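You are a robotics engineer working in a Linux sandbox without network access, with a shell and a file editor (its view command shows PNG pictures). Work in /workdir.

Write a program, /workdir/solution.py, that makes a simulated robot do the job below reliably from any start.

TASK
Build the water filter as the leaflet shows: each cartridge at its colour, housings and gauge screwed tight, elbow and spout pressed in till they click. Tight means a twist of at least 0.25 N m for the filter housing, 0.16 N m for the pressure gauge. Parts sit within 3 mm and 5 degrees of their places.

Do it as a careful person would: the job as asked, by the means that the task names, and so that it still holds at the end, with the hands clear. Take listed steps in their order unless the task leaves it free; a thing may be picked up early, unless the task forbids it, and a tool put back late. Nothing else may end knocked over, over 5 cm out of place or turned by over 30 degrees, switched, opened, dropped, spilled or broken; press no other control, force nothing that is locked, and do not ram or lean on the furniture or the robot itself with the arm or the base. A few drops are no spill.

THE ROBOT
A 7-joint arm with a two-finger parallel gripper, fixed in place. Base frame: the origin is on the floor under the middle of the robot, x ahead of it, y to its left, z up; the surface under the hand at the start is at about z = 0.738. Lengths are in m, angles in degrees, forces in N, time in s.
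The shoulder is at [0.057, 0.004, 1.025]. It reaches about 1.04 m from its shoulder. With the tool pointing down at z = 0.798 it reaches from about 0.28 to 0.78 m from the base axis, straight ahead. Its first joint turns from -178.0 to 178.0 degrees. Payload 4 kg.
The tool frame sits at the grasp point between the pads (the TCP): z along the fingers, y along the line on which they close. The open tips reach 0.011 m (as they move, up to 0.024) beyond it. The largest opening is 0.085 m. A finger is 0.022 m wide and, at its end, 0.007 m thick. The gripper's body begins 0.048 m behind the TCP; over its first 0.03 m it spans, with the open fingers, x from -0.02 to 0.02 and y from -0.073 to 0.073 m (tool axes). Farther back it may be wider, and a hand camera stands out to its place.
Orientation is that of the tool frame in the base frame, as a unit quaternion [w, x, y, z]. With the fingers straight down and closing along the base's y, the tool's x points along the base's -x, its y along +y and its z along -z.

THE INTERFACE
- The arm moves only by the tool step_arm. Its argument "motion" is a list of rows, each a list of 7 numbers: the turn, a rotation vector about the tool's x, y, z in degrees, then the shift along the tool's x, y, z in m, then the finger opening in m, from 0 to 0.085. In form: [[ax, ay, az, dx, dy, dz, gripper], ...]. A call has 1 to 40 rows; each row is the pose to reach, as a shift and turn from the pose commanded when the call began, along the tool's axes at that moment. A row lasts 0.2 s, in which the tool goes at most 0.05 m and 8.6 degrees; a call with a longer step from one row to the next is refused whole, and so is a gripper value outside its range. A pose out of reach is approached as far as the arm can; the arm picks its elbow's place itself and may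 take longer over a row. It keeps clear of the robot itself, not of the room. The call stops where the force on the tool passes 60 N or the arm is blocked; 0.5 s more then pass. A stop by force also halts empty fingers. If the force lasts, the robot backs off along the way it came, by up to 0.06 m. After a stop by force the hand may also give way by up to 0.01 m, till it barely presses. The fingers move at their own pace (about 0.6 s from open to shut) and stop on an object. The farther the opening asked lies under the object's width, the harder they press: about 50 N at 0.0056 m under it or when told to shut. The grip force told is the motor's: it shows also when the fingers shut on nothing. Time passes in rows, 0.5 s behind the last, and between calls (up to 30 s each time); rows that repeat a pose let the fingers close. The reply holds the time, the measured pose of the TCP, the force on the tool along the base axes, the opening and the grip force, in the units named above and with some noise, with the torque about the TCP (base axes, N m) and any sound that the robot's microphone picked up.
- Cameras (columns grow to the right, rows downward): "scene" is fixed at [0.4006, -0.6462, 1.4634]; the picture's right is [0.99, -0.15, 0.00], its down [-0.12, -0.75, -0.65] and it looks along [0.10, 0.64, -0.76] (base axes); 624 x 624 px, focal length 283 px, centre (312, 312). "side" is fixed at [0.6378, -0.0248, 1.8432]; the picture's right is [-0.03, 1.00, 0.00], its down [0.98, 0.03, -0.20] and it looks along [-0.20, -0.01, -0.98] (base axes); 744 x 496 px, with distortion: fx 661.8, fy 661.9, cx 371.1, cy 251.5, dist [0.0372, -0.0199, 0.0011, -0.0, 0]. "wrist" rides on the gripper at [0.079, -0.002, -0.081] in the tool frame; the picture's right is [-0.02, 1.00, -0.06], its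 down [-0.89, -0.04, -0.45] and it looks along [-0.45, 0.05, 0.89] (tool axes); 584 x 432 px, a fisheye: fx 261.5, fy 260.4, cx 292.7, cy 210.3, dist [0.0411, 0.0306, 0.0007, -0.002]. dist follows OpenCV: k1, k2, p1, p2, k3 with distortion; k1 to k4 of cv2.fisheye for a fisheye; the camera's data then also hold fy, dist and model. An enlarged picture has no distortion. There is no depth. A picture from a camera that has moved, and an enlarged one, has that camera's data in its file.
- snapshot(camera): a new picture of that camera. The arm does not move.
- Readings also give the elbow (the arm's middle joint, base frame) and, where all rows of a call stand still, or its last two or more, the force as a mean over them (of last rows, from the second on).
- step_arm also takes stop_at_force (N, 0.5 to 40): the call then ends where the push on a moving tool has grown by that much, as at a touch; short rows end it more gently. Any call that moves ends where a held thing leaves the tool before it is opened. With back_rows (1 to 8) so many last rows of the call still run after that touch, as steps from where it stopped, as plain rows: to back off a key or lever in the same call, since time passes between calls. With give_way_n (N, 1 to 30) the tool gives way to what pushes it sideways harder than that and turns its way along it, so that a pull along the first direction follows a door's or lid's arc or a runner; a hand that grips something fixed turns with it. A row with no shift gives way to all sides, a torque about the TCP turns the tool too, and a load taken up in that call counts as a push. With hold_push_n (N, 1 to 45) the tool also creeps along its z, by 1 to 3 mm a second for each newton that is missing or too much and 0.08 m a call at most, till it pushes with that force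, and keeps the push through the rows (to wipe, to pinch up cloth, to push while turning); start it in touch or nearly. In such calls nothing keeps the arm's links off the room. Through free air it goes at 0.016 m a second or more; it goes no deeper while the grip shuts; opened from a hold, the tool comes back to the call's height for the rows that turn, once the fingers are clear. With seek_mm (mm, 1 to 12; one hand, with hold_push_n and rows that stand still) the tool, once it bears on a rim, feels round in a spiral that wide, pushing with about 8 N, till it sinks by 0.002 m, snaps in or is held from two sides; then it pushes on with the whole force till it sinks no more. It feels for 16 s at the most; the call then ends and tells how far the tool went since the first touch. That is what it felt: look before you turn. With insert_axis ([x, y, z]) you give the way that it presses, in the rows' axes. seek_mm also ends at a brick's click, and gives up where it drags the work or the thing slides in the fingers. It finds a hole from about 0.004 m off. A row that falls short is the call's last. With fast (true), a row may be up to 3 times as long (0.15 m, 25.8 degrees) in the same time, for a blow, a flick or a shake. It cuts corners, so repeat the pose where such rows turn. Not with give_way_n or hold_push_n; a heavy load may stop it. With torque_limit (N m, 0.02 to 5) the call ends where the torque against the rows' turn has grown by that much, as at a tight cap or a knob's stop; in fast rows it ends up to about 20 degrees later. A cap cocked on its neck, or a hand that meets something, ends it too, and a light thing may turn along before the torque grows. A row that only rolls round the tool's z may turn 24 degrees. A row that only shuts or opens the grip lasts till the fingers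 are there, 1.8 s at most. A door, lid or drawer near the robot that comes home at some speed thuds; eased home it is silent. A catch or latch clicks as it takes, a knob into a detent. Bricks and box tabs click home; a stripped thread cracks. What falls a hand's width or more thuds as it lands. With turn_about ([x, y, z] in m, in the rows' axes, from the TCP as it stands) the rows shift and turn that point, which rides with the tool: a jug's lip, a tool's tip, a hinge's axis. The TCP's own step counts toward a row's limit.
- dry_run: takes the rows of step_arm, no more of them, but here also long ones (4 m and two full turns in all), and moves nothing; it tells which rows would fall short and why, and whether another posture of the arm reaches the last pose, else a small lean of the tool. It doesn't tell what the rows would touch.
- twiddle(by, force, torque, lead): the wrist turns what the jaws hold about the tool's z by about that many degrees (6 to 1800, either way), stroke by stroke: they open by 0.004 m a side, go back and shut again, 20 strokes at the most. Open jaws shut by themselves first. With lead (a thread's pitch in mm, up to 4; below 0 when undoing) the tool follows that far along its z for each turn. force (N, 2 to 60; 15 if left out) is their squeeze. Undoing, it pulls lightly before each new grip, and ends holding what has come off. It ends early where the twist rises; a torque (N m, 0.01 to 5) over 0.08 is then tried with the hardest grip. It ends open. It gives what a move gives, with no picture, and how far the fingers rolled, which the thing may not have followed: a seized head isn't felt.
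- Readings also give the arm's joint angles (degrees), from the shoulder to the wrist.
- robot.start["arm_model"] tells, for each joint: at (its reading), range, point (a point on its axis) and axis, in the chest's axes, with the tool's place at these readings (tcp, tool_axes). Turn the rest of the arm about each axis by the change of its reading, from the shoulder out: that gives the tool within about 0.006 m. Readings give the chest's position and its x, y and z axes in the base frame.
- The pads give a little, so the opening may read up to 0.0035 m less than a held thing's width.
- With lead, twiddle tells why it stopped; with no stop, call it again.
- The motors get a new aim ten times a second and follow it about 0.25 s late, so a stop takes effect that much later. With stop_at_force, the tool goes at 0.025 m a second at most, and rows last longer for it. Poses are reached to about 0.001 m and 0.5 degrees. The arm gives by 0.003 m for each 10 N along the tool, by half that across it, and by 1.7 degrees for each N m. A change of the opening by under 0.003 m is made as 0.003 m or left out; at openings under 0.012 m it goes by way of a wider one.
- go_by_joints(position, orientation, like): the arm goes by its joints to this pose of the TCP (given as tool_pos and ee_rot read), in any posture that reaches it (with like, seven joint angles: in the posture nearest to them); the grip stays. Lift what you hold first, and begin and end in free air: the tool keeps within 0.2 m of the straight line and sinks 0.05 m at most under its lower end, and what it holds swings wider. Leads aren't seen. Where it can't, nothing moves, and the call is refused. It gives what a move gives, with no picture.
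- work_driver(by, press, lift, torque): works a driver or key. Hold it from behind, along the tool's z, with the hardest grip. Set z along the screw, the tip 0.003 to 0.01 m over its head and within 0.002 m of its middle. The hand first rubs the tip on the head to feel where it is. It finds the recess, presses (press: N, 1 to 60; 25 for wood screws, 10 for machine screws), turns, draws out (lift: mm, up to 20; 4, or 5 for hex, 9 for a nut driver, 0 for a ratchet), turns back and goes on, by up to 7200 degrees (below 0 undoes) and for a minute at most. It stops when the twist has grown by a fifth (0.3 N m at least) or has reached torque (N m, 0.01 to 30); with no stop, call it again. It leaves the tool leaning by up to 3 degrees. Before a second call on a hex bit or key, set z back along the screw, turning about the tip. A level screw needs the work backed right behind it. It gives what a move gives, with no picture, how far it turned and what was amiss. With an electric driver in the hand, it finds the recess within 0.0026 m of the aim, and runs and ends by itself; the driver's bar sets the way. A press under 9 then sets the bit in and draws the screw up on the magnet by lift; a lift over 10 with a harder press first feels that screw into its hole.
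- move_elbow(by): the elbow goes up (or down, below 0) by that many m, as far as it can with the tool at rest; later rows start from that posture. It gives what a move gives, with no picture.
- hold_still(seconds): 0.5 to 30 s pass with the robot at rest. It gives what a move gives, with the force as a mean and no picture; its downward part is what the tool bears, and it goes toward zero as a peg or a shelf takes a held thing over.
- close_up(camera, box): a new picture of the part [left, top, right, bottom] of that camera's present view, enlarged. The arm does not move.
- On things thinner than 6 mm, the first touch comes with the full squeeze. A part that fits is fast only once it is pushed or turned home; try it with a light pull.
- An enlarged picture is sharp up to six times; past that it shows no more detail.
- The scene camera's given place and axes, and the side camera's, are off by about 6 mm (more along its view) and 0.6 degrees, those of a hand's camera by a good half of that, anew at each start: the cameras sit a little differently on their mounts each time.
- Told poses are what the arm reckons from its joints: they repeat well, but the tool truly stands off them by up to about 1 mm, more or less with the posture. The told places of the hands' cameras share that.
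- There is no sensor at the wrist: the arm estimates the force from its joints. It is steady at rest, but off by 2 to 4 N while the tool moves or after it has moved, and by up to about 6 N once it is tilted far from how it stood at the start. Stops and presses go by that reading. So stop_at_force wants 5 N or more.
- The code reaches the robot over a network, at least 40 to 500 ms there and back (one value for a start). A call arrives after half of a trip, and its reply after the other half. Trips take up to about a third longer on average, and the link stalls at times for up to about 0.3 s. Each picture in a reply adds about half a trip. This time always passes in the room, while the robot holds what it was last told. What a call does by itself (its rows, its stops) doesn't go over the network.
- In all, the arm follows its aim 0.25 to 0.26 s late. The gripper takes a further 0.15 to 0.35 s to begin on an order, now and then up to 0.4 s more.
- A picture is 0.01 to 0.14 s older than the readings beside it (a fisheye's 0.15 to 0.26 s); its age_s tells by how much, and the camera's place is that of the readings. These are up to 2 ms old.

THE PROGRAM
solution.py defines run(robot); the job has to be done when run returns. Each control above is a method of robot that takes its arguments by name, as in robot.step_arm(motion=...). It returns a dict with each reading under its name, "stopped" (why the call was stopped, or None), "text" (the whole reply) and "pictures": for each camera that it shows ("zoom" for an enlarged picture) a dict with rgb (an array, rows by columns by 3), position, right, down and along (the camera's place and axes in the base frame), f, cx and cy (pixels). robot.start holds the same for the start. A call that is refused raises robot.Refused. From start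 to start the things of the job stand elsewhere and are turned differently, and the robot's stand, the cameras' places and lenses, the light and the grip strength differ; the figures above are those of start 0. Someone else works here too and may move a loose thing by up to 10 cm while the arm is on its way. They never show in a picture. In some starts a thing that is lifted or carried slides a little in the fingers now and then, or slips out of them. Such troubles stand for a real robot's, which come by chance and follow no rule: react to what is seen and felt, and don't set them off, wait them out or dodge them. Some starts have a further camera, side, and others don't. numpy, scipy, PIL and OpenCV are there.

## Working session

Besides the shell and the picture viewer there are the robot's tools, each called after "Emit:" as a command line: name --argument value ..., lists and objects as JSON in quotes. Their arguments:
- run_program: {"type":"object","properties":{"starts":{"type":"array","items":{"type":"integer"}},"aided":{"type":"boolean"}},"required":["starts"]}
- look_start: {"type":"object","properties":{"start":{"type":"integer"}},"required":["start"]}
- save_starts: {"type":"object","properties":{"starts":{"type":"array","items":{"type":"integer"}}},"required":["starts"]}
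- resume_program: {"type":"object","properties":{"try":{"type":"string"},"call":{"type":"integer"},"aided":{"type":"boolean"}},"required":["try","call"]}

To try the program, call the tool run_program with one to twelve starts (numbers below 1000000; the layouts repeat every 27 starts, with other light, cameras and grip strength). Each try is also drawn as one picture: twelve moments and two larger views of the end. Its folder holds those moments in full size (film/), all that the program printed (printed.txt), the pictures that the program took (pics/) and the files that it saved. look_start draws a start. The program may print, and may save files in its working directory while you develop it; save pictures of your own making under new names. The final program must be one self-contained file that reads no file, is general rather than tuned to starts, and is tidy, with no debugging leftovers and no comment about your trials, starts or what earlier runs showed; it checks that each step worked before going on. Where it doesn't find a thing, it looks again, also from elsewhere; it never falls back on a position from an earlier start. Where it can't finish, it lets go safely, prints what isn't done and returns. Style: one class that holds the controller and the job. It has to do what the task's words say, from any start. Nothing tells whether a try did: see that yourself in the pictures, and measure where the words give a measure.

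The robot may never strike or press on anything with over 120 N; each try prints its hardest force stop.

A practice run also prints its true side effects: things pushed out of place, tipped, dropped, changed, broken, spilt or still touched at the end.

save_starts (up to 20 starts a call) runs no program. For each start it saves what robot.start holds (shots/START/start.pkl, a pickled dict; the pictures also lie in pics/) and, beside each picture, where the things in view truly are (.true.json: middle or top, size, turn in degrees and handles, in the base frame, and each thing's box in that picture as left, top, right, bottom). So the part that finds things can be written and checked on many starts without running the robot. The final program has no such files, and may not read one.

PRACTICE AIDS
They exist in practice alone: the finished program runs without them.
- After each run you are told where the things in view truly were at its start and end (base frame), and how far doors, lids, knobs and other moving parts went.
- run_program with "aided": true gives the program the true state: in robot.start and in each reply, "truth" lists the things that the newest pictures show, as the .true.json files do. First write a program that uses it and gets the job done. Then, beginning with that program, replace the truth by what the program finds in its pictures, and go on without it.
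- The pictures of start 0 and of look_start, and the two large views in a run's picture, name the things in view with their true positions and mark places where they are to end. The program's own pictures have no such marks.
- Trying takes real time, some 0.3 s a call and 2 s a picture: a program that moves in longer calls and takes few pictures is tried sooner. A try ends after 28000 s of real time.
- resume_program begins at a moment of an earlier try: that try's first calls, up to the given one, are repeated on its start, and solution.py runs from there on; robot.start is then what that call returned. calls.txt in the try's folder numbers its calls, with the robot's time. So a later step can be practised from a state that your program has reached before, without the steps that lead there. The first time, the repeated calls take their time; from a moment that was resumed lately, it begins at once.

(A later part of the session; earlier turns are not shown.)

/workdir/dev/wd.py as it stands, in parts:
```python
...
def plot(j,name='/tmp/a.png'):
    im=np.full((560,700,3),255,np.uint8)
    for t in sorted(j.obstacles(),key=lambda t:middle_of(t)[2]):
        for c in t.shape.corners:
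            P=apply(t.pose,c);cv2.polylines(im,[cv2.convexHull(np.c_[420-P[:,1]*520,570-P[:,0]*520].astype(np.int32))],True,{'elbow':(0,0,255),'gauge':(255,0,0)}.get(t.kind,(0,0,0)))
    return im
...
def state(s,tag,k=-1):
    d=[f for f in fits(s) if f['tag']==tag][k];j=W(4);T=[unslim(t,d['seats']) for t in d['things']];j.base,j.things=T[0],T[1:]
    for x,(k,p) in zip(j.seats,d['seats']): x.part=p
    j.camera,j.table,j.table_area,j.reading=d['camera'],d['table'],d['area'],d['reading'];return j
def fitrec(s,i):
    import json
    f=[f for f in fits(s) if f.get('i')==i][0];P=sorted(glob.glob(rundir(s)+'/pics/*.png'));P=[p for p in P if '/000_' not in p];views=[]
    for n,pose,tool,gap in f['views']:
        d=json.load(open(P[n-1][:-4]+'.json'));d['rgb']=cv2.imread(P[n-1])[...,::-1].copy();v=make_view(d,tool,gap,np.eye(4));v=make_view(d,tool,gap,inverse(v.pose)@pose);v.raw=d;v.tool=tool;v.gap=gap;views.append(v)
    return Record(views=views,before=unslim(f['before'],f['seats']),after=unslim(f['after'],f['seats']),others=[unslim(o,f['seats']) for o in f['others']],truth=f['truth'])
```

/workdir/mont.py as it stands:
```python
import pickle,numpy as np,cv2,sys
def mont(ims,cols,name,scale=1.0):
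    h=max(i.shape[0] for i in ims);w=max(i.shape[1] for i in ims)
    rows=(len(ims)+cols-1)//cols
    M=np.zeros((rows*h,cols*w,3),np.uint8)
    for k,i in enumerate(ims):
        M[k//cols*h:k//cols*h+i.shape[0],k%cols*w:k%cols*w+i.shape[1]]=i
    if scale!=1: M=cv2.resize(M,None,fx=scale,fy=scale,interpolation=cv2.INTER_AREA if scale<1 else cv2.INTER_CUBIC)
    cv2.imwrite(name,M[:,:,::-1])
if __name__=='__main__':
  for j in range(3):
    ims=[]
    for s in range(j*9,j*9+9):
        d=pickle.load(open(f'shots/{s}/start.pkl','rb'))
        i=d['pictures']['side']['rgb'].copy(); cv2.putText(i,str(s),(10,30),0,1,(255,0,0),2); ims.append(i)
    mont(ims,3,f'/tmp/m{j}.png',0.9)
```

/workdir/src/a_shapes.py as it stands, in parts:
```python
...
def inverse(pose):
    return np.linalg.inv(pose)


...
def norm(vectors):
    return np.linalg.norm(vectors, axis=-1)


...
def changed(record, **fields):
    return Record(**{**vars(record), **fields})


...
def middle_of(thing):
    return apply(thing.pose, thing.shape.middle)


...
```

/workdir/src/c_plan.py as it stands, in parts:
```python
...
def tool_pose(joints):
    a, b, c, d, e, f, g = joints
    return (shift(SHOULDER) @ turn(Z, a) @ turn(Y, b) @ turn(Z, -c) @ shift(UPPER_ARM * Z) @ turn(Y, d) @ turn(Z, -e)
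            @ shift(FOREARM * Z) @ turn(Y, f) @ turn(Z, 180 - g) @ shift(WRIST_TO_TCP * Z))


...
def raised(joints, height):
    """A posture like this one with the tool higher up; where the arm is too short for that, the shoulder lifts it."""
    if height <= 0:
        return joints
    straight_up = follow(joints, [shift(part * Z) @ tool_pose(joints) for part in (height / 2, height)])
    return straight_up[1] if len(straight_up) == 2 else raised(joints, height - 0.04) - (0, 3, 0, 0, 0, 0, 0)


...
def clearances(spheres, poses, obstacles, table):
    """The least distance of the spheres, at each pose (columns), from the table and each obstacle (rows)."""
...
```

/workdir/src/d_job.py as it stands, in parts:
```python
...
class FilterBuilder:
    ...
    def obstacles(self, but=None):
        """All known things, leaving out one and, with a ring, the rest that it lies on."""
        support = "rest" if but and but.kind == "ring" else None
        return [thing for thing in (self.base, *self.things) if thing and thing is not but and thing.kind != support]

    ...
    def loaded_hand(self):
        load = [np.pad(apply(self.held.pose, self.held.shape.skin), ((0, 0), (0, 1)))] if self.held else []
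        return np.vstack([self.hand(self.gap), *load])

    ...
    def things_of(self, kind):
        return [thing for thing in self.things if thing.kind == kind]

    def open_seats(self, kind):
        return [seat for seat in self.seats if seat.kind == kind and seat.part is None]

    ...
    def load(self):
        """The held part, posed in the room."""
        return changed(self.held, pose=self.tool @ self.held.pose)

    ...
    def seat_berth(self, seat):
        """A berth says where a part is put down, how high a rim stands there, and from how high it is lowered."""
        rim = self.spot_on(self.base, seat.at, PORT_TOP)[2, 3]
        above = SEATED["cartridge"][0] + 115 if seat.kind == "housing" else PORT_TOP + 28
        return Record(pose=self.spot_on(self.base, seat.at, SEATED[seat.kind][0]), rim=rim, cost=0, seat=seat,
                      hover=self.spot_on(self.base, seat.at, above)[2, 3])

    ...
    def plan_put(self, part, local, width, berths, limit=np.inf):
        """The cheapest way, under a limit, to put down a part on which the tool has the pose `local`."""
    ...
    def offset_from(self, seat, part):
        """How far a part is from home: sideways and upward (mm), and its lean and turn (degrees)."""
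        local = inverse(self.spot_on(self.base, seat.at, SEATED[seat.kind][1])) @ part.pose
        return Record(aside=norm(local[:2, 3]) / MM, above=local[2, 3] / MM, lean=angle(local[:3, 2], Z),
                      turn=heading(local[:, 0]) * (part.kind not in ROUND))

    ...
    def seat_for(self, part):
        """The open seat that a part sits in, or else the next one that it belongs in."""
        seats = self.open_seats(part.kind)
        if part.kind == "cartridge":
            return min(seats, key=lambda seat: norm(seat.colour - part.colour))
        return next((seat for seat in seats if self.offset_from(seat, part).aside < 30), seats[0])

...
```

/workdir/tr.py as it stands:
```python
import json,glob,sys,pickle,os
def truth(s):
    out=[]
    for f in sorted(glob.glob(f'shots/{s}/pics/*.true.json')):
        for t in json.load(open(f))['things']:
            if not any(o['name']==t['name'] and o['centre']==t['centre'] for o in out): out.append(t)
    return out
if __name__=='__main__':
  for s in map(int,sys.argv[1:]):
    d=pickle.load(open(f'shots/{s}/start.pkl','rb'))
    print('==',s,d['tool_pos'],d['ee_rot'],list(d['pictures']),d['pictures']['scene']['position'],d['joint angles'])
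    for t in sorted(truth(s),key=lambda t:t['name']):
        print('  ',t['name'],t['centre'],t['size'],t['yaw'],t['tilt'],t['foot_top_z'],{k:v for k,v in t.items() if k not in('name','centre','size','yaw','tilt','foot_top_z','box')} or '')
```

```bash
cd /workdir && ./lg 022_start4 135 162; echo ...; ./lg 022_start4 243 260; echo; ./lg 022_start4 | sed -n '1,60p' | cut -c1-400 | grep -v calibrate; cat runs/022_start4/printed.txt | tail -20
```

```text
 138.4 .go_b [ 38 51 0 49 -12 83 10] p [497.7 434.7 921.3] F [1.8 0.1 0.1] Tz 0.17 g 85.3 
 139.6 #0 exam ring sc 0.91 moved [ 0.7 -0.4 1.9] [-0.1 0.1 -0.1] err [-0.9 1.4 0.6] tilt 0.7/0
 139.6 plan ring 4 1.7 ((0, 0), 0) 0.6s
 142.2 .step [ 0.0 0.0 0.0 0.0 0.0 0.0 30.0] p [497.7 434.8 921.4] F [1.8 0.1 0.2] Tz 0.18 g 29.6 
 144.3 .go_b [ 46 57 0 55 0 67 -14] p [506.3 459.0 818.0] F [ 1.4 0.0 -0.3] Tz 0.14 g 29.6 
 145.5 #2 refit ring sc 0.85 moved [-0.3 -0.1 -0.2] [ 0.0 -0.1 0.1] err [-1.2 1.2 0.4] tilt 0.6/0
 147.3 .step [ 0.0 0.1 -0.0 -0.4 -0.1 5.2 21.1] p [505.0 459.4 812.9] F [1.1 0.9 0.8] Tz -0.09 g 20.9 
 150.8 .step [-0.0 -0.0 0.0 -0.0 -0.0 42.5 21.1] {'saf': 8} p [505.7 459.3 772.5] F [ 0.5 -1.0 2.5] Tz 0.02 g 20.9 
 151.6 .step [-0.0 -0.0 0.0 0.0 0.0 -2.7 21.1] p [505.6 459.0 772.9] F [ 1.1 0.8 -0.4] Tz 0.0 g 20.9 
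 152.9 .step [0.0 0.0 0.0 0.0 0.0 0.0 0.0] p [505.5 459.1 773.5] F [1.3 1.1 0.4] Tz -0.03 g 6.4 
 154.6 .step [ -0.0 0.2 -0.2 -0.0 -0.1 -35.3 0.0] p [505.8 459.1 808.5] F [1.5 1.6 0.7] Tz -0.16 g 6.1 
 155.8 #3 load ring sc 0.83 moved [-0.5 -0.1 0.7] [0.2 0.4 0.6] err [-1.4 0.7 0.5] tilt 0.3/2
 158.8 .go_b [24 36 0 85 0 57 0] p [533.9 209.2 884.7] F [2.1 0.9 0.7] Tz -0.05 g 0.0 STOP the held thing left the tool; the commanded pose is now the 
 158.8 SETBACK RuntimeError: the ring slipped out of the fingers < build mount_next mount_next put hover travel swing note
 160.1 .step [ 0.0 0.0 0.0 0.0 0.0 0.0 14.0] p [533.9 209.3 884.9] F [2.0 0.9 0.8] Tz -0.05 g 13.9 
 161.8 .step [ 0.0 0.0 0.0 -0.0 0.0 -45.0 14.0] p [533.7 209.4 929.8] F [ 1.2 -0.1 0.3] Tz -0.01 g 13.9 
...
 243.1 #4 exam ring sc 0.92 moved [ 0.4 -0.6 1.8] [-0.3 0.2 -0.2] err [-1.5 1.3 0.3] tilt 0.5/0
 243.1 plan ring 4 2.7 ((0, 180), 0) 0.6s
 245.8 .step [ 0.0 0.0 0.0 0.0 0.0 0.0 30.0] p [578.8 403.0 921.3] F [ 0.2 -0.3 -0.2] Tz 0.04 g 30.4 
 247.4 .go_b [43 66 0 36 0 78 -3] p [563.1 469.7 817.7] F [1.4 0.5 1.3] Tz 0.01 g 30.4 
 248.6 #6 refit ring sc 0.87 moved [ 0.1 -0.3 -0.2] [ 0.1 -0.0 0.0] err [-1.5 1.0 0.1] tilt 0.4/0
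 250.4 .step [ 0.1 0.1 -0.0 -0.2 0.3 5.2 21.1] p [562.6 469.2 813.0] F [0.6 1.2 0.8] Tz -0.07 g 21.2 
 253.8 .step [-0.0 0.0 -0.0 0.0 0.0 42.5 21.1] {'saf': 8} p [562.3 469.1 772.3] F [ 0.0 -0.6 2.6] Tz 0.12 g 21.2 
 254.7 .step [-0.0 0.0 -0.0 -0.0 0.0 -3.1 21.1] p [562.1 469.0 772.8] F [ 0.0 0.4 -0.6] Tz 0.07 g 21.2 
 256.2 .step [0.0 0.0 0.0 0.0 0.0 0.0 0.0] p [563.2 469.6 776.0] F [ 1.1 -0.2 3.9] Tz -0.08 g 0.0 
 256.2 SETBACK RuntimeError: the fingers missed the ring < build mount_next mount_next take shut_on
 257.1 .step [ 0.1 0.1 -0.1 1.0 0.2 -3.0 0.0] p [563.1 469.4 776.1] F [1.1 0.2 1.0] Tz -0.04 g 0.0 
 258.6 .step [ 0.0 0.0 0.0 0.0 0.0 0.0 14.0] p [563.1 469.4 776.0] F [2.1 1.1 0.3] Tz 0.16 g 13.9 

  60.5 stock 1s leaf:0.50/0.82@[864 239 871]t0
 104.7 stock 22s leaf:0.49/0.86@[866 240 867]t0 bloc:0.68/0.66@[ 545 -178  743]t0 hous:0.60/0.71@[701  71 758]t90 hous:0.59/0.72@[512 -27 758]t90 hous:0.54/0.67@[366  94 758]t90 cart:0.76/0.82@[502 566 781]t0 cart:0.70/0.84@[588 595 781]t0 cart:0.86/0.73@[360 610 781]t0 ring:0.80/0.57@[398 518 748]t0 ring:0.76/0.57@[491 480 748]
 104.7 == next ring
 104.7  plan ring 1 1.8 ((0, 0), 0) 0.6s
 104.7  plan ring 1 1.7 ((0, 0), 0) 0.6s
 104.7  plan ring 1 1.8 ((0, 0), 0) 0.6s
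 139.6   #0 exam ring sc 0.91 moved [ 0.7 -0.4  1.9] [-0.1  0.1 -0.1] err [-0.9  1.4  0.6] tilt 0.7/0
 139.6  plan ring 4 1.7 ((0, 0), 0) 0.6s
 145.5   #2 refit ring sc 0.85 moved [-0.3 -0.1 -0.2] [ 0.0 -0.1  0.1] err [-1.2  1.2  0.4] tilt 0.6/0
 155.8   #3 load ring sc 0.83 moved [-0.5 -0.1  0.7] [0.2 0.4 0.6] err [-1.4  0.7  0.5] tilt 0.3/2
 158.8 SETBACK RuntimeError: the ring slipped out of the fingers < build mount_next mount_next put hover travel swing note
 209.7 stock 21s rest:0.60/0.00@[489 482 738]t0 leaf:0.31/0.63@[ 854 -527  862]t0 bloc:0.66/0.64@[ 544 -178  743]t0 hous:0.60/0.70@[512 -27 758]t90 hous:0.58/0.72@[701  71 758]t90 hous:0.51/0.68@[366  94 757]t90 cart:0.70/0.87@[588 595 781]t0 cart:0.81/0.75@[360 610 781]t0 cart:0.80/0.75@[502 566 781]t0 ring:0.60/0.76@[523 234 7
 209.7 == next ring
 209.7  plan ring 1 inf  0.3s
 209.7  plan ring 1 2.8 ((0, 180), 0) 0.6s
 209.7  plan ring 1 2.6 ((0, 180), 0) 0.6s
 243.1   #4 exam ring sc 0.92 moved [ 0.4 -0.6  1.8] [-0.3  0.2 -0.2] err [-1.5  1.3  0.3] tilt 0.5/0
 243.1  plan ring 4 2.7 ((0, 180), 0) 0.6s
 248.6   #6 refit ring sc 0.87 moved [ 0.1 -0.3 -0.2] [ 0.1 -0.0  0.0] err [-1.5  1.0  0.1] tilt 0.4/0
 256.2 SETBACK RuntimeError: the fingers missed the ring < build mount_next mount_next take shut_on
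 310.1 stock 20s rest:0.60/0.00@[489 482 738]t0 leaf:0.44/0.72@[862 240 861]t0 bloc:0.70/0.66@[ 544 -178  743]t0 hous:0.60/0.78@[701  71 758]t90 hous:0.59/0.69@[512 -27 759]t90 hous:0.52/0.68@[366  94 757]t90 cart:0.76/0.81@[503 566 781]t0 cart:0.66/0.84@[588 595 781]t0 cart:0.81/0.74@[360 610 781]t0 ring:0.60/0.73@[523 234 778]
 310.1 == next ring
 310.1  plan ring 1 inf  0.3s
 310.1  plan ring 1 2.7 ((0, 180), 0) 0.6s
 310.1  plan ring 1 2.7 ((0, 180), 0) 0.6s
 342.5   #7 exam ring sc 0.91 moved [ 0.5 -0.7  1.9] [-1.1  0.6  1.7] err [-1.3  1.5  0.3] tilt 0.7/0
 342.5  plan ring 4 2.7 ((0, 180), 0) 0.6s
 347.9   #9 refit ring sc 0.85 moved [-0.0 -0.4 -0.2] [ 0.1 -0.0  0.1] err [-1.3  1.0  0.1] tilt 0.6/0
 358.1   #10 load ring sc 0.84 moved [-1.0 -0.3 -0.8] [ 1.2 -0.8 -1.3] err [-1.1  0.3  0.2] tilt 0.6/0
 363.9   #11 refit base sc 0.78 moved [ 0.0 -0.7  0.7] [-0.0 -0.0 -0.0] err [-1.4  0.9 -0.1] tilt 0.1/0 yaw -66.5/-67.0
 365.6   #12 load ring sc 0.81 moved [ 0.2 -0.1 -0.0] [ 0.2 -0.2  0.2] err [-0.7  0.8  0.0] tilt 0.3/0
 370.4 SETBACK RuntimeError: the ring slipped out of the fingers < build mount_next mount_next put feel step note
 370.4 end cpu 78
Looking again: the ring slipped out of the fingers
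Looking again: the fingers missed the ring
Looking again: the ring slipped out of the fingers
enough
```

```bash
cd /workdir && ls runs/022_start4 runs/022_start4/film; cat > /tmp/t1.py <<'E'
exec(open('/workdir/dev/wd.py').read())
for k in (-2,-1):
    j=state('022_start4','next',k)
    for r in j.things_of('ring'):
        s=j.seat_for(r);print(middle_of(r)*1e3,s.at,j.offset_from(s,r))
f=fitrec('022_start4',11)
print([(x['name'],x['centre'],x['tilt']) for x in f.truth if 'ring' in x['name'] or 'rest' in x['name']],j.table,j.base.scale)
cv2.imwrite('/tmp/a.png',f.views[0].raw['rgb'][...,::-1])
E
./py /tmp/t1.py
```

```text
runs/022_start4:
calls.txt
dev.pkl
film
film.png
log.txt
pics
printed.txt
solution.py

runs/022_start4/film:
00_0s.png
01_22s.png
02_40s.png
03_52s.png
04_76s.png
05_132s.png
06_156s.png
07_185s.png
08_236s.png
09_262s.png
10_310s.png
11_371s.png
[523.55   234.4964 778.7962] (0, 35) namespace(aside=np.float64(0.9573593272741729), above=np.float64(12.141230215048315), lean=np.float64(23.4224579022132), turn=np.float64(0.0))
[398.681  518.9135 748.5196] (0, 35) namespace(aside=np.float64(311.93837516299993), above=np.float64(-18.692479125137606), lean=np.float64(0.7456909193165001), turn=np.float64(0.0))
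[578.117  449.8511 748.5642] (0, 35) namespace(aside=np.float64(223.89555117911422), above=np.float64(-18.411464954913413), lean=np.float64(0.161957031930722), turn=np.float64(0.0))
[523.7588 234.4246 778.5937] (0, 35) namespace(aside=np.float64(1.0934203303295895), above=np.float64(12.33176040951145), lean=np.float64(22.391619137974846), turn=np.float64(-0.0))
[394.8047 522.2906 748.6508] (0, 35) namespace(aside=np.float64(316.72971491469036), above=np.float64(-18.104577730527648), lean=np.float64(0.5179300257794804), turn=np.float64(0.0))
[576.1896 456.117  748.4022] (0, 35) namespace(aside=np.float64(229.66096651544973), above=np.float64(-18.040426527561436), lean=np.float64(0.6196089887120805), turn=np.float64(0.0))
[('sealing ring', [0.397, 0.521, 0.75], 0), ('sealing ring', [0.525, 0.233, 0.778], 157), ('sealing ring', [0.524, 0.232, 0.812], 0), ('seal rest', [0.49, 0.486, 0.739], 0)] 0.7308170859727399 1.0136566648779586
```

View /tmp/a.png

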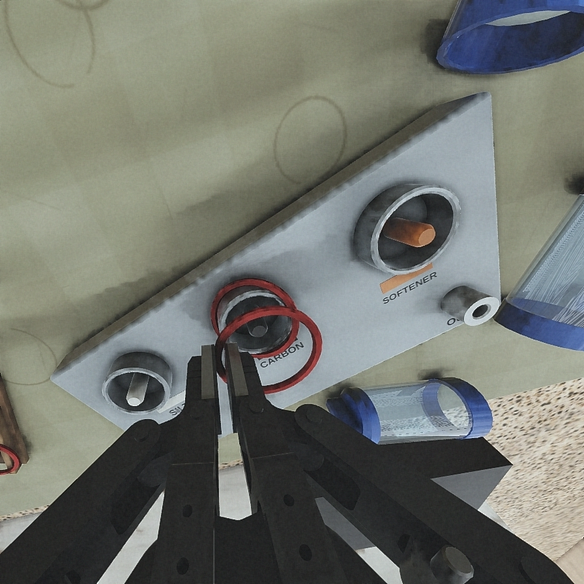

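```bash
cd /workdir && cat > /tmp/t1.py <<'E'
exec(open('/workdir/dev/wd.py').read())
from mont import mont
ims=[]
for i in (4,3):
    f=fitrec('022_start4',i)
    ims+=[v.raw['rgb'] for v in f.views]
mont(ims,3,'/tmp/a.png')
E
./py /tmp/t1.py; for s in 019_start24 019_start4 019_start5; do echo $s; grep -B3 -A2 'load ring' runs/$s/log.txt | grep -B2 -A0 ' -3[45]\.[0-9] *0.0\]' | sed 's/  */ /g' | cut -c1-130; done
```

```text
019_start24
019_start4
 164.1 .step [-0.2 -0.1 -0.3 -0.9 -0.1 -0.1 21.1] p [506.8 459.2 772.6] F [1.7 1.3 2.8] Tz -0.01 g 20.3 
 165.3 .step [0.0 0.0 0.0 0.0 0.0 0.0 0.0] p [505.6 460.1 772.4] F [1.2 1.3 4.9] Tz 0.07 g 6.1 
 167.0 .step [ 0.0 -0.0 0.0 0.4 0.1 -35.0 0.0] p [505.7 458.3 804.0] F [ 2.3 0.0 -1.8] Tz -0.01 g 6.1 
019_start5
 182.2 .step [-0.2 -0.0 0.2 -0.4 0.4 0.5 21.2] p [598.1 352.1 778.7] F [-0.9 0.7 10.3] Tz 0.12 g 21.2 
 183.7 .step [0.0 0.0 0.0 0.0 0.0 0.0 0.0] p [599.5 350.7 779.0] F [ 0.5 -0.7 10.1] Tz -0.08 g 6.4 
 185.5 .step [ -0.0 0.0 -0.0 0.8 0.4 -35.0 0.0] p [597.8 351.0 808.7] F [1.0 0.6 1.1] Tz -0.15 g 6.4 
--
 234.1 .step [-0.2 -0.2 0.2 -1.1 -0.2 0.5 21.2] p [515.6 362.0 778.7] F [1.3 0.5 8.0] Tz -0.09 g 20.8 
 235.9 .step [0.0 0.0 0.0 0.0 0.0 0.0 0.0] p [514.7 362.0 778.7] F [ 1.7 -0.1 8.2] Tz 0.11 g 6.4 
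 237.7 .step [ 0.0 0.0 -0.0 0.3 0.1 -35.0 0.0] p [513.0 360.2 808.0] F [0.7 0.2 1.6] Tz -0.11 g 6.4 
--
 290.0 .step [ 0.0 0.3 -0.1 -0.2 -0.6 -0.1 21.2] p [653.8 351.1 778.7] F [1.1 0.0 5.3] Tz -0.07 g 21.2 
 291.4 .step [0.0 0.0 0.0 0.0 0.0 0.0 0.0] p [654.2 350.7 778.8] F [1.2 0.2 5.4] Tz -0.12 g 6.4 
 293.2 .step [ 0.0 -0.0 -0.0 0.5 -0.3 -35.0 0.0] p [652.9 350.6 811.1] F [0.2 0.9 1.4] Tz -0.25 g 6.4 
```

View /tmp/a.png

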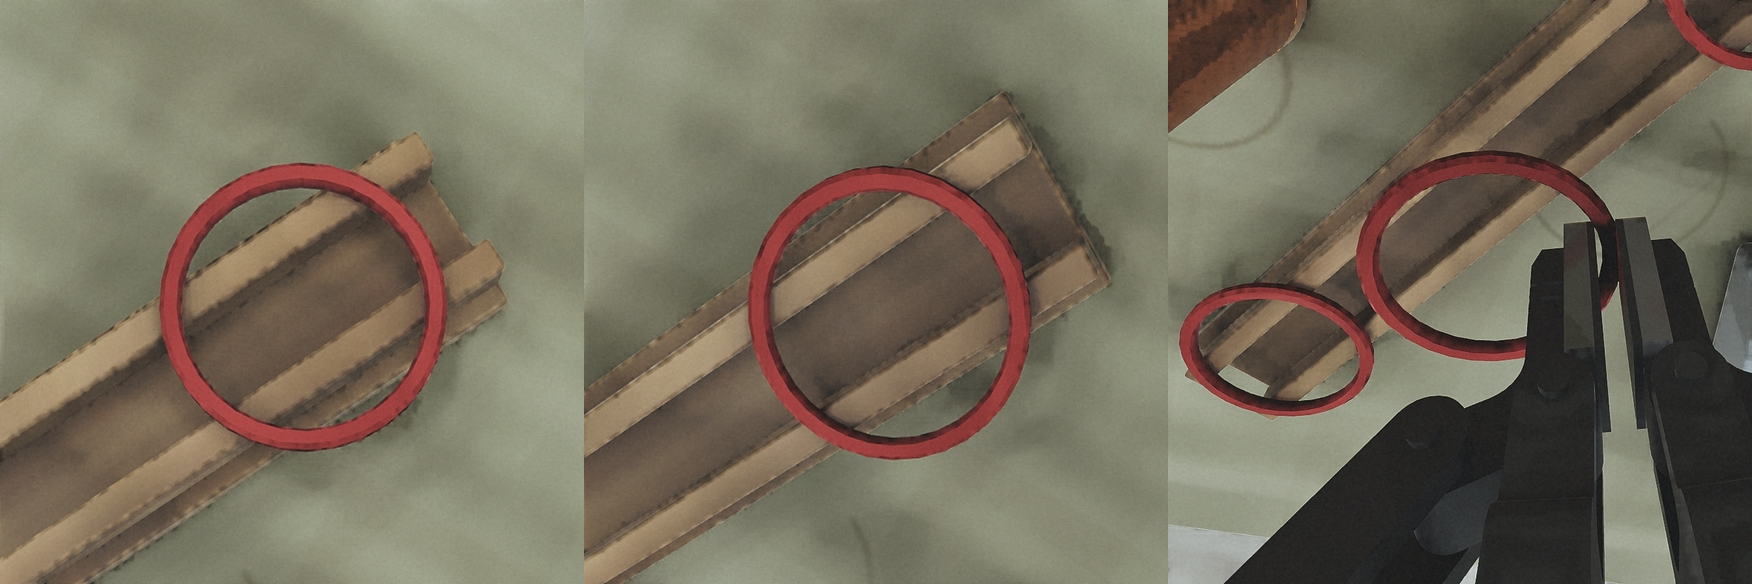

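```bash
cd /workdir && ./lg 022_start3 288 312; echo ...; ./lg 022_start3 1125 1175 | head -40; echo; ./lg 022_start13 906 926; cat runs/022_start3/printed.txt runs/022_start13/printed.txt
```

```text
 291.0 .step [ 0.0 0.0 0.0 0.0 0.0 0.0 53.6] p [374.5 534.1 960.0] F [ 0.4 0.4 -0.5] Tz -0.08 g 54.0 
 292.6 .go_b [62 54 0 48 0 76 -3] p [360.3 577.5 884.9] F [-0.8 -0.2 -0.3] Tz 0.14 g 54.0 
 293.9 #23 refit cartridge sc 0.72 moved [-0.1 0.4 0.3] [ 0.0 0.0 -0.0] err [0.1 0.7 0.0] tilt 0.0/0
 295.2 .step [ 0.0 0.0 0.0 0.3 -0.2 4.7 53.6] p [360.1 577.4 880.8] F [ 0.3 -1.1 0.8] Tz 0.08 g 54.0 
 298.6 .step [-0.0 -0.0 -0.0 -0.0 0.0 40.0 53.6] {'saf': 8} p [360.3 577.5 840.8] F [-0.3 0.3 1.9] Tz 0.13 g 54.0 
 300.6 .step [0.0 0.0 0.0 0.0 0.0 0.0 0.0] p [360.3 577.5 841.0] F [-0.3 0.4 1.7] Tz 0.15 g 40.3 
 302.5 .step [ -0.1 0.1 0.1 -0.1 0.3 -35.6 0.0] p [360.0 577.3 876.6] F [0.7 1.0 0.5] Tz -0.05 g 29.6 STOP stopped in row 5: the held thing left the tool; the commande 
 302.5 SETBACK RuntimeError: a move was stopped: stopped in row 5: the held thing left the tool; the commanded pose is now the measured one < build mount_next mount_next take move
 303.6 .step [ 0.0 -0.0 -0.0 0.1 -0.0 -40.0 0.0] p [359.9 577.4 917.6] F [ 0.2 0.2 -0.2] Tz -0.02 g 0.0 
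 305.0 .step [ 0.0 0.0 0.0 0.0 0.0 0.0 14.0] p [360.2 577.5 917.0] F [ 0.4 -0.2 -0.1] Tz -0.1 g 14.1 
 306.8 .step [ 0.0 -0.0 -0.0 -0.0 -0.0 -45.0 14.0] p [360.1 577.0 962.3] F [-0.3 2.0 -0.1] Tz 0.01 g 14.1 
 308.5 .step [ 0.0 0.0 0.0 0.0 0.0 0.0 85.0] p [359.9 577.4 961.3] F [0.5 1.4 0.4] Tz 0.06 g 85.1 
 311.6 .go_b [49 13 1 85 0 65 0] p [ 384.3 366.5 1083.7] F [ 0.4 -0.2 0.7] Tz 0.07 g 85.1 
...
1127.8 .step [ 0.0 0.0 0.0 0.0 0.0 0.0 56.8] p [ 553.2 -127.2 911.2] F [ 0.6 1.0 -0.8] Tz 0.04 g 56.2 
1130.1 .go_b [-20 47 1 75 -1 57 -50] p [ 597.8 -202.6 831.4] F [ 0.7 0.7 -0.1] Tz 0.07 g 56.2 
1131.3 #86 refit gauge sc 0.61 moved [-0.1 0.1 0.1] [0.1 0.0 0.1] err [-0.1 -0.6 1.5] tilt 0.2/0
1132.8 .step [ 0.0 -0.1 -0.0 -0.0 0.1 4.9 56.8] p [ 598.0 -202.5 827.3] F [1.3 0.8 0.4] Tz 0.16 g 56.2 
1136.2 .step [ 0.0 0.0 -0.0 0.0 0.0 40.0 56.8] {'saf': 8} p [ 597.9 -202.4 787.2] F [0.2 0.9 0.7] Tz 0.1 g 56.2 
1138.1 .step [0.0 0.0 0.0 0.0 0.0 0.0 0.0] p [ 597.9 -202.4 787.4] F [0.1 1.0 0.7] Tz 0.11 g 42.2 
1139.8 .step [ 0.2 -0.1 -0.0 -0.1 -0.3 -35.4 0.0] p [ 597.9 -201.7 822.5] F [ 0.5 0.3 -1.2] Tz -0.12 g 42.2 
1141.0 #87 load gauge sc 0.68 moved [ 0.1 -0.1 0.2] [ 0.9 0.2 -0.0] err [-0.1 -1.1 1.7] tilt 0.9/0
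1141.0 SETBACK RuntimeError: there is no clear path < build mount_next mount_next put hover travel
1144.2 .step [ -0.1 0.1 -0.0 -0.5 -0.2 -39.6 0.0] p [ 597.5 -202.0 862.1] F [ 0.0 0.5 -1.7] Tz -0.04 g 42.2 
1147.8 .go_b [-18 34 0 99 0 44 -5] p [ 504.8 -145.2 840.9] F [ 1.0 -0.2 -0.9] Tz 0.08 g 42.2 
1149.0 #88 load gauge sc 0.61 moved [ 0.9 -0.4 -0.6] [-1.8 -0.6 -0.0] err [ 1.3 -0.9 1.0] tilt 1.8/1
1151.3 .step [-0.0 -1.9 0.0 -0.0 -0.0 -0.7 0.0] p [ 505.1 -146.1 841.3] F [1.1 0.4 0.0] Tz 0.0 g 42.2 
1154.9 .step [-0.0 -0.0 -0.0 0.8 -0.0 43.9 0.0] {'saf': 8} p [ 504.6 -145.5 802.3] F [1.7 0.8 0.9] Tz -0.05 g 42.2 STOP stopped in row 14: the force on the tool changed by as much 
1155.9 .step [ 0.0 -0.1 -0.2 0.3 0.3 -3.0 0.0] p [ 505.8 -146.9 805.6] F [ 0.1 1.7 -0.7] Tz -0.07 g 42.2 
1157.9 .step [ 0.0 -0.1 -0.2 -0.0 -1.1 8.0 0.0] {'saf': 8} p [ 505.2 -145.0 802.6] F [0.5 0.6 0.7] Tz 0.0 g 42.2 STOP stopped in row 6: the force on the tool changed by as much a 
1158.9 .step [ 0.0 0.0 0.4 -0.1 1.0 -3.0 0.0] p [ 504.4 -146.6 805.4] F [ 1.7 0.5 -2.0] Tz 0.06 g 42.2 
1160.7 .step [ 0.0 -0.0 0.0 0.3 -1.3 8.0 0.0] {'saf': 8} p [ 504.7 -146.3 802.4] F [0.8 1.8 0.9] Tz 0.16 g 42.2 STOP stopped in row 5: the force on the tool changed by as much a 
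1161.7 .step [ 0.1 0.1 -0.1 -0.2 -0.4 -3.0 0.0] p [ 505.0 -146.8 805.8] F [ 0.8 1.2 -1.6] Tz -0.04 g 42.2 
1163.8 .step [-0.0 0.0 0.0 -0.9 -0.8 7.8 0.0] {'saf': 8} p [ 504.5 -145.0 802.7] F [0.9 1.4 1.3] Tz 0.07 g 42.2 STOP stopped in row 7: the force on the tool changed by as much a 
1164.7 .step [ 0.0 0.0 -0.2 0.6 0.7 -3.0 0.0] p [ 504.9 -146.6 805.6] F [ 0.8 0.8 -1.0] Tz -0.04 g 42.2 
1166.8 .step [ 0.0 0.0 -0.0 -1.0 0.5 8.1 0.0] {'saf': 8} p [ 504.3 -146.5 802.6] F [0.0 0.0 1.0] Tz -0.01 g 42.2 STOP stopped in row 6: the force on the tool changed by as much a 
1167.7 .step [ 0.0 0.0 -0.2 0.1 -0.8 -3.0 0.0] p [ 504.5 -146.6 805.5] F [-0.4 -0.3 -0.6] Tz -0.05 g 42.2 
1169.8 .step [ 0.0 0.0 -0.0 -0.0 1.3 8.0 0.0] {'saf': 8} p [ 504.4 -146.6 802.4] F [-0.1 0.0 0.9] Tz 0.2 g 42.2 STOP stopped in row 7: the force on the tool changed by as much a 
1170.8 .step [ 0.0 0.0 -0.1 0.0 -0.8 -3.0 0.0] p [ 504.6 -145.4 805.4] F [ 0.2 0.2 -1.1] Tz -0.01 g 42.2 
1173.1 .step [-0.0 -0.0 -0.0 1.2 0.8 7.8 0.0] {'saf': 8} p [ 505.7 -146.3 802.5] F [0.8 0.9 0.4] Tz -0.03 g 42.2 STOP stopped in row 7: the force on the tool changed by as much a 
1174.1 .step [ 0.0 0.0 0.4 -1.1 -0.0 -3.0 0.0] p [ 504.4 -145.5 805.1] F [ 1.1 -0.1 -0.7] Tz -0.07 g 42.2 

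 908.7 .go_b [-36 42 0 83 0 54 -25] p [ 493.3 -320.4 842.3] F [-0.8 -0.9 1.9] Tz 0.2 g 53.6 
 909.8 #78 refit gauge sc 0.53 moved [0.0 0.3 0.2] [ 0.0 -0.1 -0.0] err [-0.1 0.5 0.7] tilt 0.4/0
 910.7 .step [-0.0 -0.1 0.0 -0.2 -0.2 4.8 53.3] p [ 493.6 -320.5 838.1] F [-0.8 -1.6 2.1] Tz 0.21 g 53.6 
 913.9 .step [ 0.0 0.0 -0.0 0.0 0.0 40.0 53.3] {'saf': 8} p [ 493.2 -320.0 798.0] F [ 1.8 -0.6 1.9] Tz 0.06 g 53.6 
 915.7 .step [0.0 0.0 0.0 0.0 0.0 0.0 0.0] p [ 493.3 -319.9 798.1] F [ 1.8 -0.7 2.0] Tz 0.07 g 38.8 
 917.3 .step [ 0.1 -0.0 -0.0 -0.2 -0.2 -35.4 0.0] p [ 493.1 -319.6 833.1] F [-0.1 0.2 0.2] Tz -0.09 g 38.8 
 918.4 #79 load gauge sc 0.72 moved [-0.1 0.1 -0.3] [ 1.7 -6.3 0.6] err [0.2 0.3 1.5] tilt 6.5/0
 921.0 .go_b [-36 39 0 80 0 60 -24] p [ 492.7 -320.5 885.3] F [ 1.1 -1.2 0.0] Tz -0.08 g 0.0 STOP the held thing left the tool; the commanded pose is now the 
 921.0 SETBACK RuntimeError: the gauge slipped out of the fingers < build mount_next mount_next put hover travel swing note
 922.5 .step [ 0.0 0.0 0.0 0.0 0.0 0.0 14.0] p [ 492.7 -320.5 885.3] F [ 1.1 -1.3 0.1] Tz -0.08 g 14.0 
 924.1 .step [ -0.0 0.0 -0.0 0.0 0.0 -45.0 14.0] p [ 492.9 -320.4 930.0] F [ 0.1 -1.0 1.2] Tz -0.04 g 14.0 
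 925.7 .step [ 0.0 0.0 0.0 0.0 0.0 0.0 85.0] p [ 493.0 -320.3 929.9] F [ 0.3 -1.0 1.1] Tz -0.04 g 85.1 
Looking again: a move was stopped: stopped in row 5: the held thing left the tool; the commanded pose is now the measured one
While setting a part down: the cartridge slipped out of the fingers
Looking again: there is no clear path
While setting a part down: the gauge doesn't go in
Not done: gauge, elbow
Looking again: the housing doesn't go in
While setting a part down: there is no clear path
Looking again: the gauge slipped out of the fingers
Not done: gauge, elbow
```

```bash
cd /workdir && cat > /tmp/t1.py <<'E'
exec(open('/workdir/dev/wd.py').read())
from mont import mont
j=state('022_start3','setback',1)
print([(t.kind,(middle_of(t)*1e3).astype(int)) for t in j.obstacles()])
f=fitrec('022_start3',87)
print([(x['name'],x['centre']) for x in f.truth])
j.held=changed(f.after,pose=inverse(j.tool)@f.after.pose,width=.0428)
seat=j.open_seats('gauge')[0]
pl=j.plan_put(j.held,inverse(j.held.pose),j.held.width,[j.seat_berth(seat)])
print(pl.cost,pl.joints,j.joints)
sp=j.loaded_hand()
print(clearances(sp,[tool_pose(j.joints),tool_pose(pl.joints)],j.obstacles(),j.table).T*1e3)
for h in (0.05,.1,.16,.23,.32):
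  for e in (j.joints,pl.joints):
    Q=np.linspace(e,raised(e,h),8);P=[tool_pose(q) for q in Q]
    print(h,(clearances(sp,P,j.obstacles(),j.table).min(0)*1e3).round(1),((P[-1]-P[0])[:3,3]*1e3).round())
j2=state('022_start13','setback',0)
mont([plot(j),plot(j2)],2,'/tmp/a.png')
E
./py /tmp/t1.py; ./lg 022_start3 | grep stock | cut -c1-200
```

```text
[('base', array([487, 217, 829])), ('rest', array([445, 473, 744])), ('leaflet', array([842, 383, 872])), ('block', array([ 595, -135,  749])), ('elbow', array([ 530, -221,  743])), ('spout', array([ 690, -157,  827]))]
[('filter base', [0.488, 0.218, 0.768]), ('sealing ring', [0.546, 0.121, 0.775]), ('white cartridge', [0.546, 0.121, 0.827]), ('sealing ring', [0.464, 0.188, 0.775]), ('black cartridge', [0.464, 0.189, 0.827]), ('sealing ring', [0.382, 0.257, 0.775]), ('orange cartridge', [0.382, 0.258, 0.827]), ('filter housing', [0.546, 0.12, 0.847]), ('filter housing', [0.464, 0.189, 0.847]), ('filter housing', [0.382, 0.258, 0.847]), ('pressure gauge', [0.598, -0.201, 0.792]), ('inlet elbow', [0.53, -0.222, 0.744]), ('swan-neck spout', [0.689, -0.158, 0.83]), ('fitting block', [0.595, -0.135, 0.751]), ('steel drinking cup', [0.958, -0.239, 0.785])]
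0.06717635445497736 [23.728  40.5331 -0.     81.1059 -0.0667 57.5522 11.4715] [-19.7  47.8   2.2  76.1  -2.2  55.8 -50.2]
[[30.     30.     30.     30.     30.     30.     23.3015]
 [30.     28.4942 30.     30.     30.     30.     30.    ]]
0.05 [23.3 23.  23.7 23.6 27.  27.9 30.  30. ] [ 0. -0. 50.]
0.05 [28.5 28.7 30.  30.  30.  30.  30.  30. ] [ 0.  0. 50.]
0.1 [23.3 23.1 25.6 28.5 30.  30.  30.  30. ] [  0.  -0. 100.]
0.1 [28.5 30.  30.  30.  30.  30.  30.  30. ] [  0.   0. 100.]
0.16 [23.3 22.6 25.8 30.  30.  30.  30.  30. ] [  0.  -0. 160.]
0.16 [28.5 30.  30.  30.  30.  30.  30.  30. ] [  0.   0. 160.]
0.23 [23.3 21.1 26.3 30.  30.  30.  30.  30. ] [  0.  -0. 230.]
0.23 [28.5 30.  30.  30.  30.  30.  30.  30. ] [  0.   0. 230.]
0.32 [23.3 17.9 29.7 30.  30.  30.  30.  30. ] [  0.  -0. 320.]
0.32 [28.5 30.  30.  30.  30.  30.  30.  30. ] [ -7.  -3. 308.]
  67.6 stock 1s leaf:0.49/0.82@[842 382 872]t0
 112.7 stock 23s leaf:0.49/0.82@[842 383 872]t0 bloc:0.64/0.64@[ 595 -135  749]t0 hous:0.54/0.77@[899  51 765]t90 hous:0.62/0.71@[646  17 766]t90 hous:0.55/0.71@[492  -8 766]t90 cart:0.88/0.71@[470 58
 356.9 stock 19s rest:0.60/0.00@[445 473 744]t0 leaf:0.50/0.78@[842 383 872]t0 bloc:0.64/0.66@[ 595 -135  749]t0 hous:0.51/0.77@[899  51 765]t90 hous:0.51/0.68@[646  16 765]t90 hous:0.50/0.64@[492  -8
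1245.2 stock 16s rest:0.60/0.00@[445 473 744]t0 leaf:0.51/0.78@[842 383 872]t0 bloc:0.44/0.49@[ 595 -136  749]t0 elbo:0.83/0.69@[ 530 -221  743]t90 spou:0.60/0.64@[ 690 -160  827]t5 gaug:0.60/0.50@[ 5
```

View /tmp/a.png

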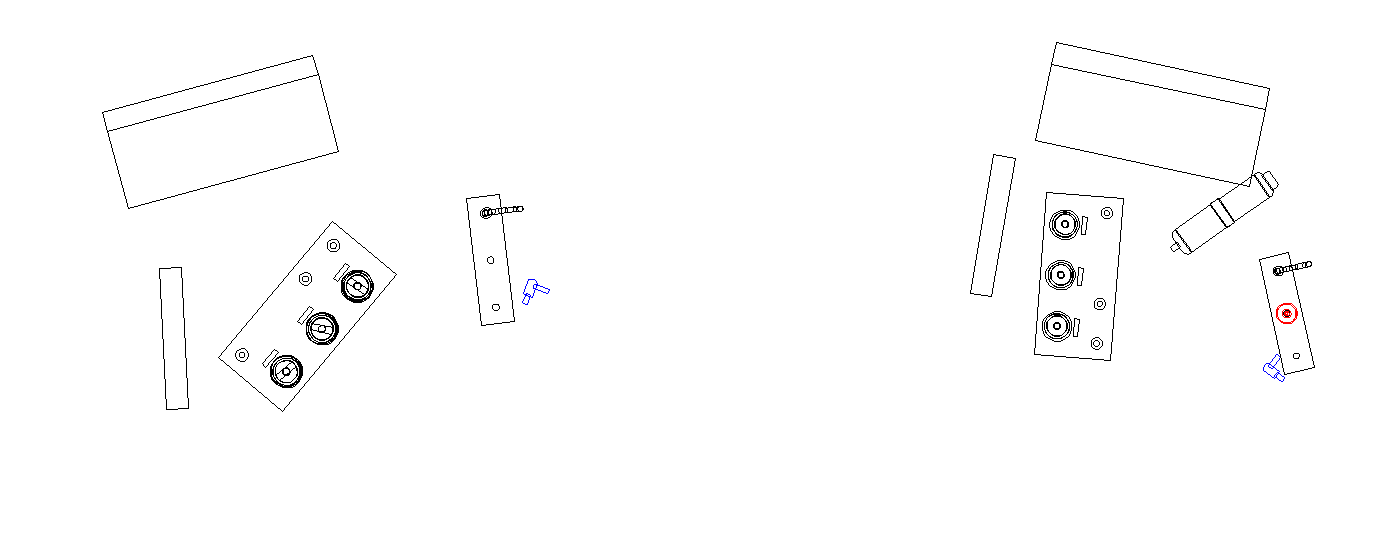

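```bash
cd /workdir && cat > /tmp/t1.py <<'E'
from tr import truth
import numpy as np,collections,cv2
job=('filter','ring','cartridge','gauge','elbow','spout','block','rest','leaflet')
rows=[];tilts=collections.Counter()
for s in range(40):
    T=truth(s);T=list(T.values()) if isinstance(T,dict) else T
    J=[t for t in T if any(k in t['name'] for k in job)]
    for t in J:
        if 'cartr' in t['name'] or 'ring' in t['name'] or 'hous' in t['name']: tilts[t['name'].split()[-1],t.get('tilt')]+=1
    for t in T:
        if t not in J and 'centre' in t:
            d,n=min((np.linalg.norm(np.subtract(t['centre'],u['centre'])[:2]),u['name']) for u in J if 'leaf' not in u['name'])
            rows.append((round(d,2),s,t['name'],t['centre'],t['size'],n))
print(tilts,len(rows))
for r in sorted(rows)[:16]: print(*r)
print(collections.Counter(r[2] for r in rows));print(max(r[4][2] for r in rows))
E
./py /tmp/t1.py
```

```text
Counter({('ring', 0): 120, ('cartridge', 0): 120, ('housing', 91): 108, ('housing', 0): 12}) 0
Counter()Traceback (most recent call last):
  File "/tmp/t1.py", line 16, in <module>
    print(collections.Counter(r[2] for r in rows));print(max(r[4][2] for r in rows))
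                                                         ~~~^^^^^^^^^^^^^^^^^^^^^^^
ValueError: max() iterable argument is empty
```

```bash
cd /workdir && cat tr.py; cat > /tmp/t1.py <<'E'
import numpy as np,collections,cv2,json,glob
job=('filter','ring','cartridge','gauge','elbow','spout','fitting block','seal rest','leaflet')
rows=[]
for s in range(40):
    T={}
    for p in glob.glob(f'/workdir/shots/{s}/pics/*.true.json'):
        d=json.load(open(p));d=d if isinstance(d,list) else next(v for v in d.values() if isinstance(v,list))
        for t in d: T[t['name'],str(t.get('centre',t.get('top')))]=t
    T=list(T.values())
    J=[t for t in T if any(k in t['name'] for k in job)]
    for t in T:
        if t not in J and 'centre' in t and t['centre'][2]>.7:
            d,n=min((np.linalg.norm(np.subtract(t['centre'],u['centre'])[:2]),u['name']) for u in J if 'leaf' not in u['name'])
            rows.append((round(d,2),s,t['name'],t['centre'],t['size'],n))
print(len(rows))
for r in sorted(rows)[:14]: print(*r)
print(collections.Counter(r[2] for r in rows).most_common(30))
print(sorted((round(np.hypot(r[3][0]-.06,r[3][1]),2),r[4][2]) for r in rows)[:12])
E
./py /tmp/t1.py
```

```text
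import json,glob,sys,pickle,os
def truth(s):
    out=[]
    for f in sorted(glob.glob(f'shots/{s}/pics/*.true.json')):
        for t in json.load(open(f))['things']:
            if not any(o['name']==t['name'] and o['centre']==t['centre'] for o in out): out.append(t)
    return out
if __name__=='__main__':
  for s in map(int,sys.argv[1:]):
    d=pickle.load(open(f'shots/{s}/start.pkl','rb'))
    print('==',s,d['tool_pos'],d['ee_rot'],list(d['pictures']),d['pictures']['scene']['position'],d['joint angles'])
    for t in sorted(truth(s),key=lambda t:t['name']):
        print('  ',t['name'],t['centre'],t['size'],t['yaw'],t['tilt'],t['foot_top_z'],{k:v for k,v in t.items() if k not in('name','centre','size','yaw','tilt','foot_top_z','box')} or '')
0
[]
[]
```

```bash
cd /workdir && cat > /tmp/t1.py <<'E'
import numpy as np,collections,cv2,json,glob,pickle
from tr import truth
from mont import mont
print(collections.Counter(t['name'] for s in range(40) for t in truth(s)))
C=collections.defaultdict(set)
for p in glob.glob('/workdir/runs/*/dev.pkl'):
    for f in pickle.load(open(p,'rb'))[1]:
        for t in f.get('truth',()):
            if not any(k in t['name'] for k in ('filter','sealing ring','cartridge','gauge','elbow','spout','fitting block','seal rest','leaflet')): C[p[14:-8]].add((t['name'],str(t.get('centre')),str(t.get('size'))))
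print(dict(C))
mont([cv2.imread(f'/workdir/shots/{s}/pics/000_scene.png')[60:460,112:512,::-1] for s in (3,30,1,2,5,7,8,11,12,14,19,21)],4,'/tmp/a.png')
E
./py /tmp/t1.py
```

```text
Counter({'sealing ring': 120, 'filter housing': 120, 'filter base': 40, 'white cartridge': 40, 'black cartridge': 40, 'orange cartridge': 40, 'pressure gauge': 40, 'inlet elbow': 40, 'swan-neck spout': 40, 'seal rest': 24, 'fitting block': 21, 'leaflet': 6})
{'022_start4': {('plastic jug', '[0.778, 0.779, 0.8]', '[0.144, 0.098, 0.139]')}, '022_start3': {('plastic jug', '[0.856, 0.713, 0.81]', '[0.152, 0.104, 0.147]'), ('steel drinking cup', '[0.958, -0.239, 0.785]', '[0.092, 0.092, 0.097]')}, '019_start5': {('plastic jug', '[0.96, 0.5, 0.812]', '[0.151, 0.103, 0.146]'), ('steel drinking cup', '[0.87, -0.471, 0.787]', '[0.092, 0.092, 0.096]')}, '021_start9': {('steel drinking cup', '[0.87, -0.487, 0.787]', '[0.083, 0.083, 0.108]')}, '021_start24': {('steel drinking cup', '[0.967, -0.26, 0.791]', '[0.082, 0.082, 0.099]')}, '022_start13': {('plastic jug', '[0.977, 0.393, 0.807]', '[0.147, 0.101, 0.143]'), ('steel drinking cup', '[0.81, -0.562, 0.784]', '[0.084, 0.084, 0.097]')}, '021_start13': {('steel drinking cup', '[0.81, -0.562, 0.784]', '[0.084, 0.084, 0.097]')}, '019_start4': {('plastic jug', '[0.778, 0.779, 0.8]', '[0.144, 0.098, 0.139]')}}
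```

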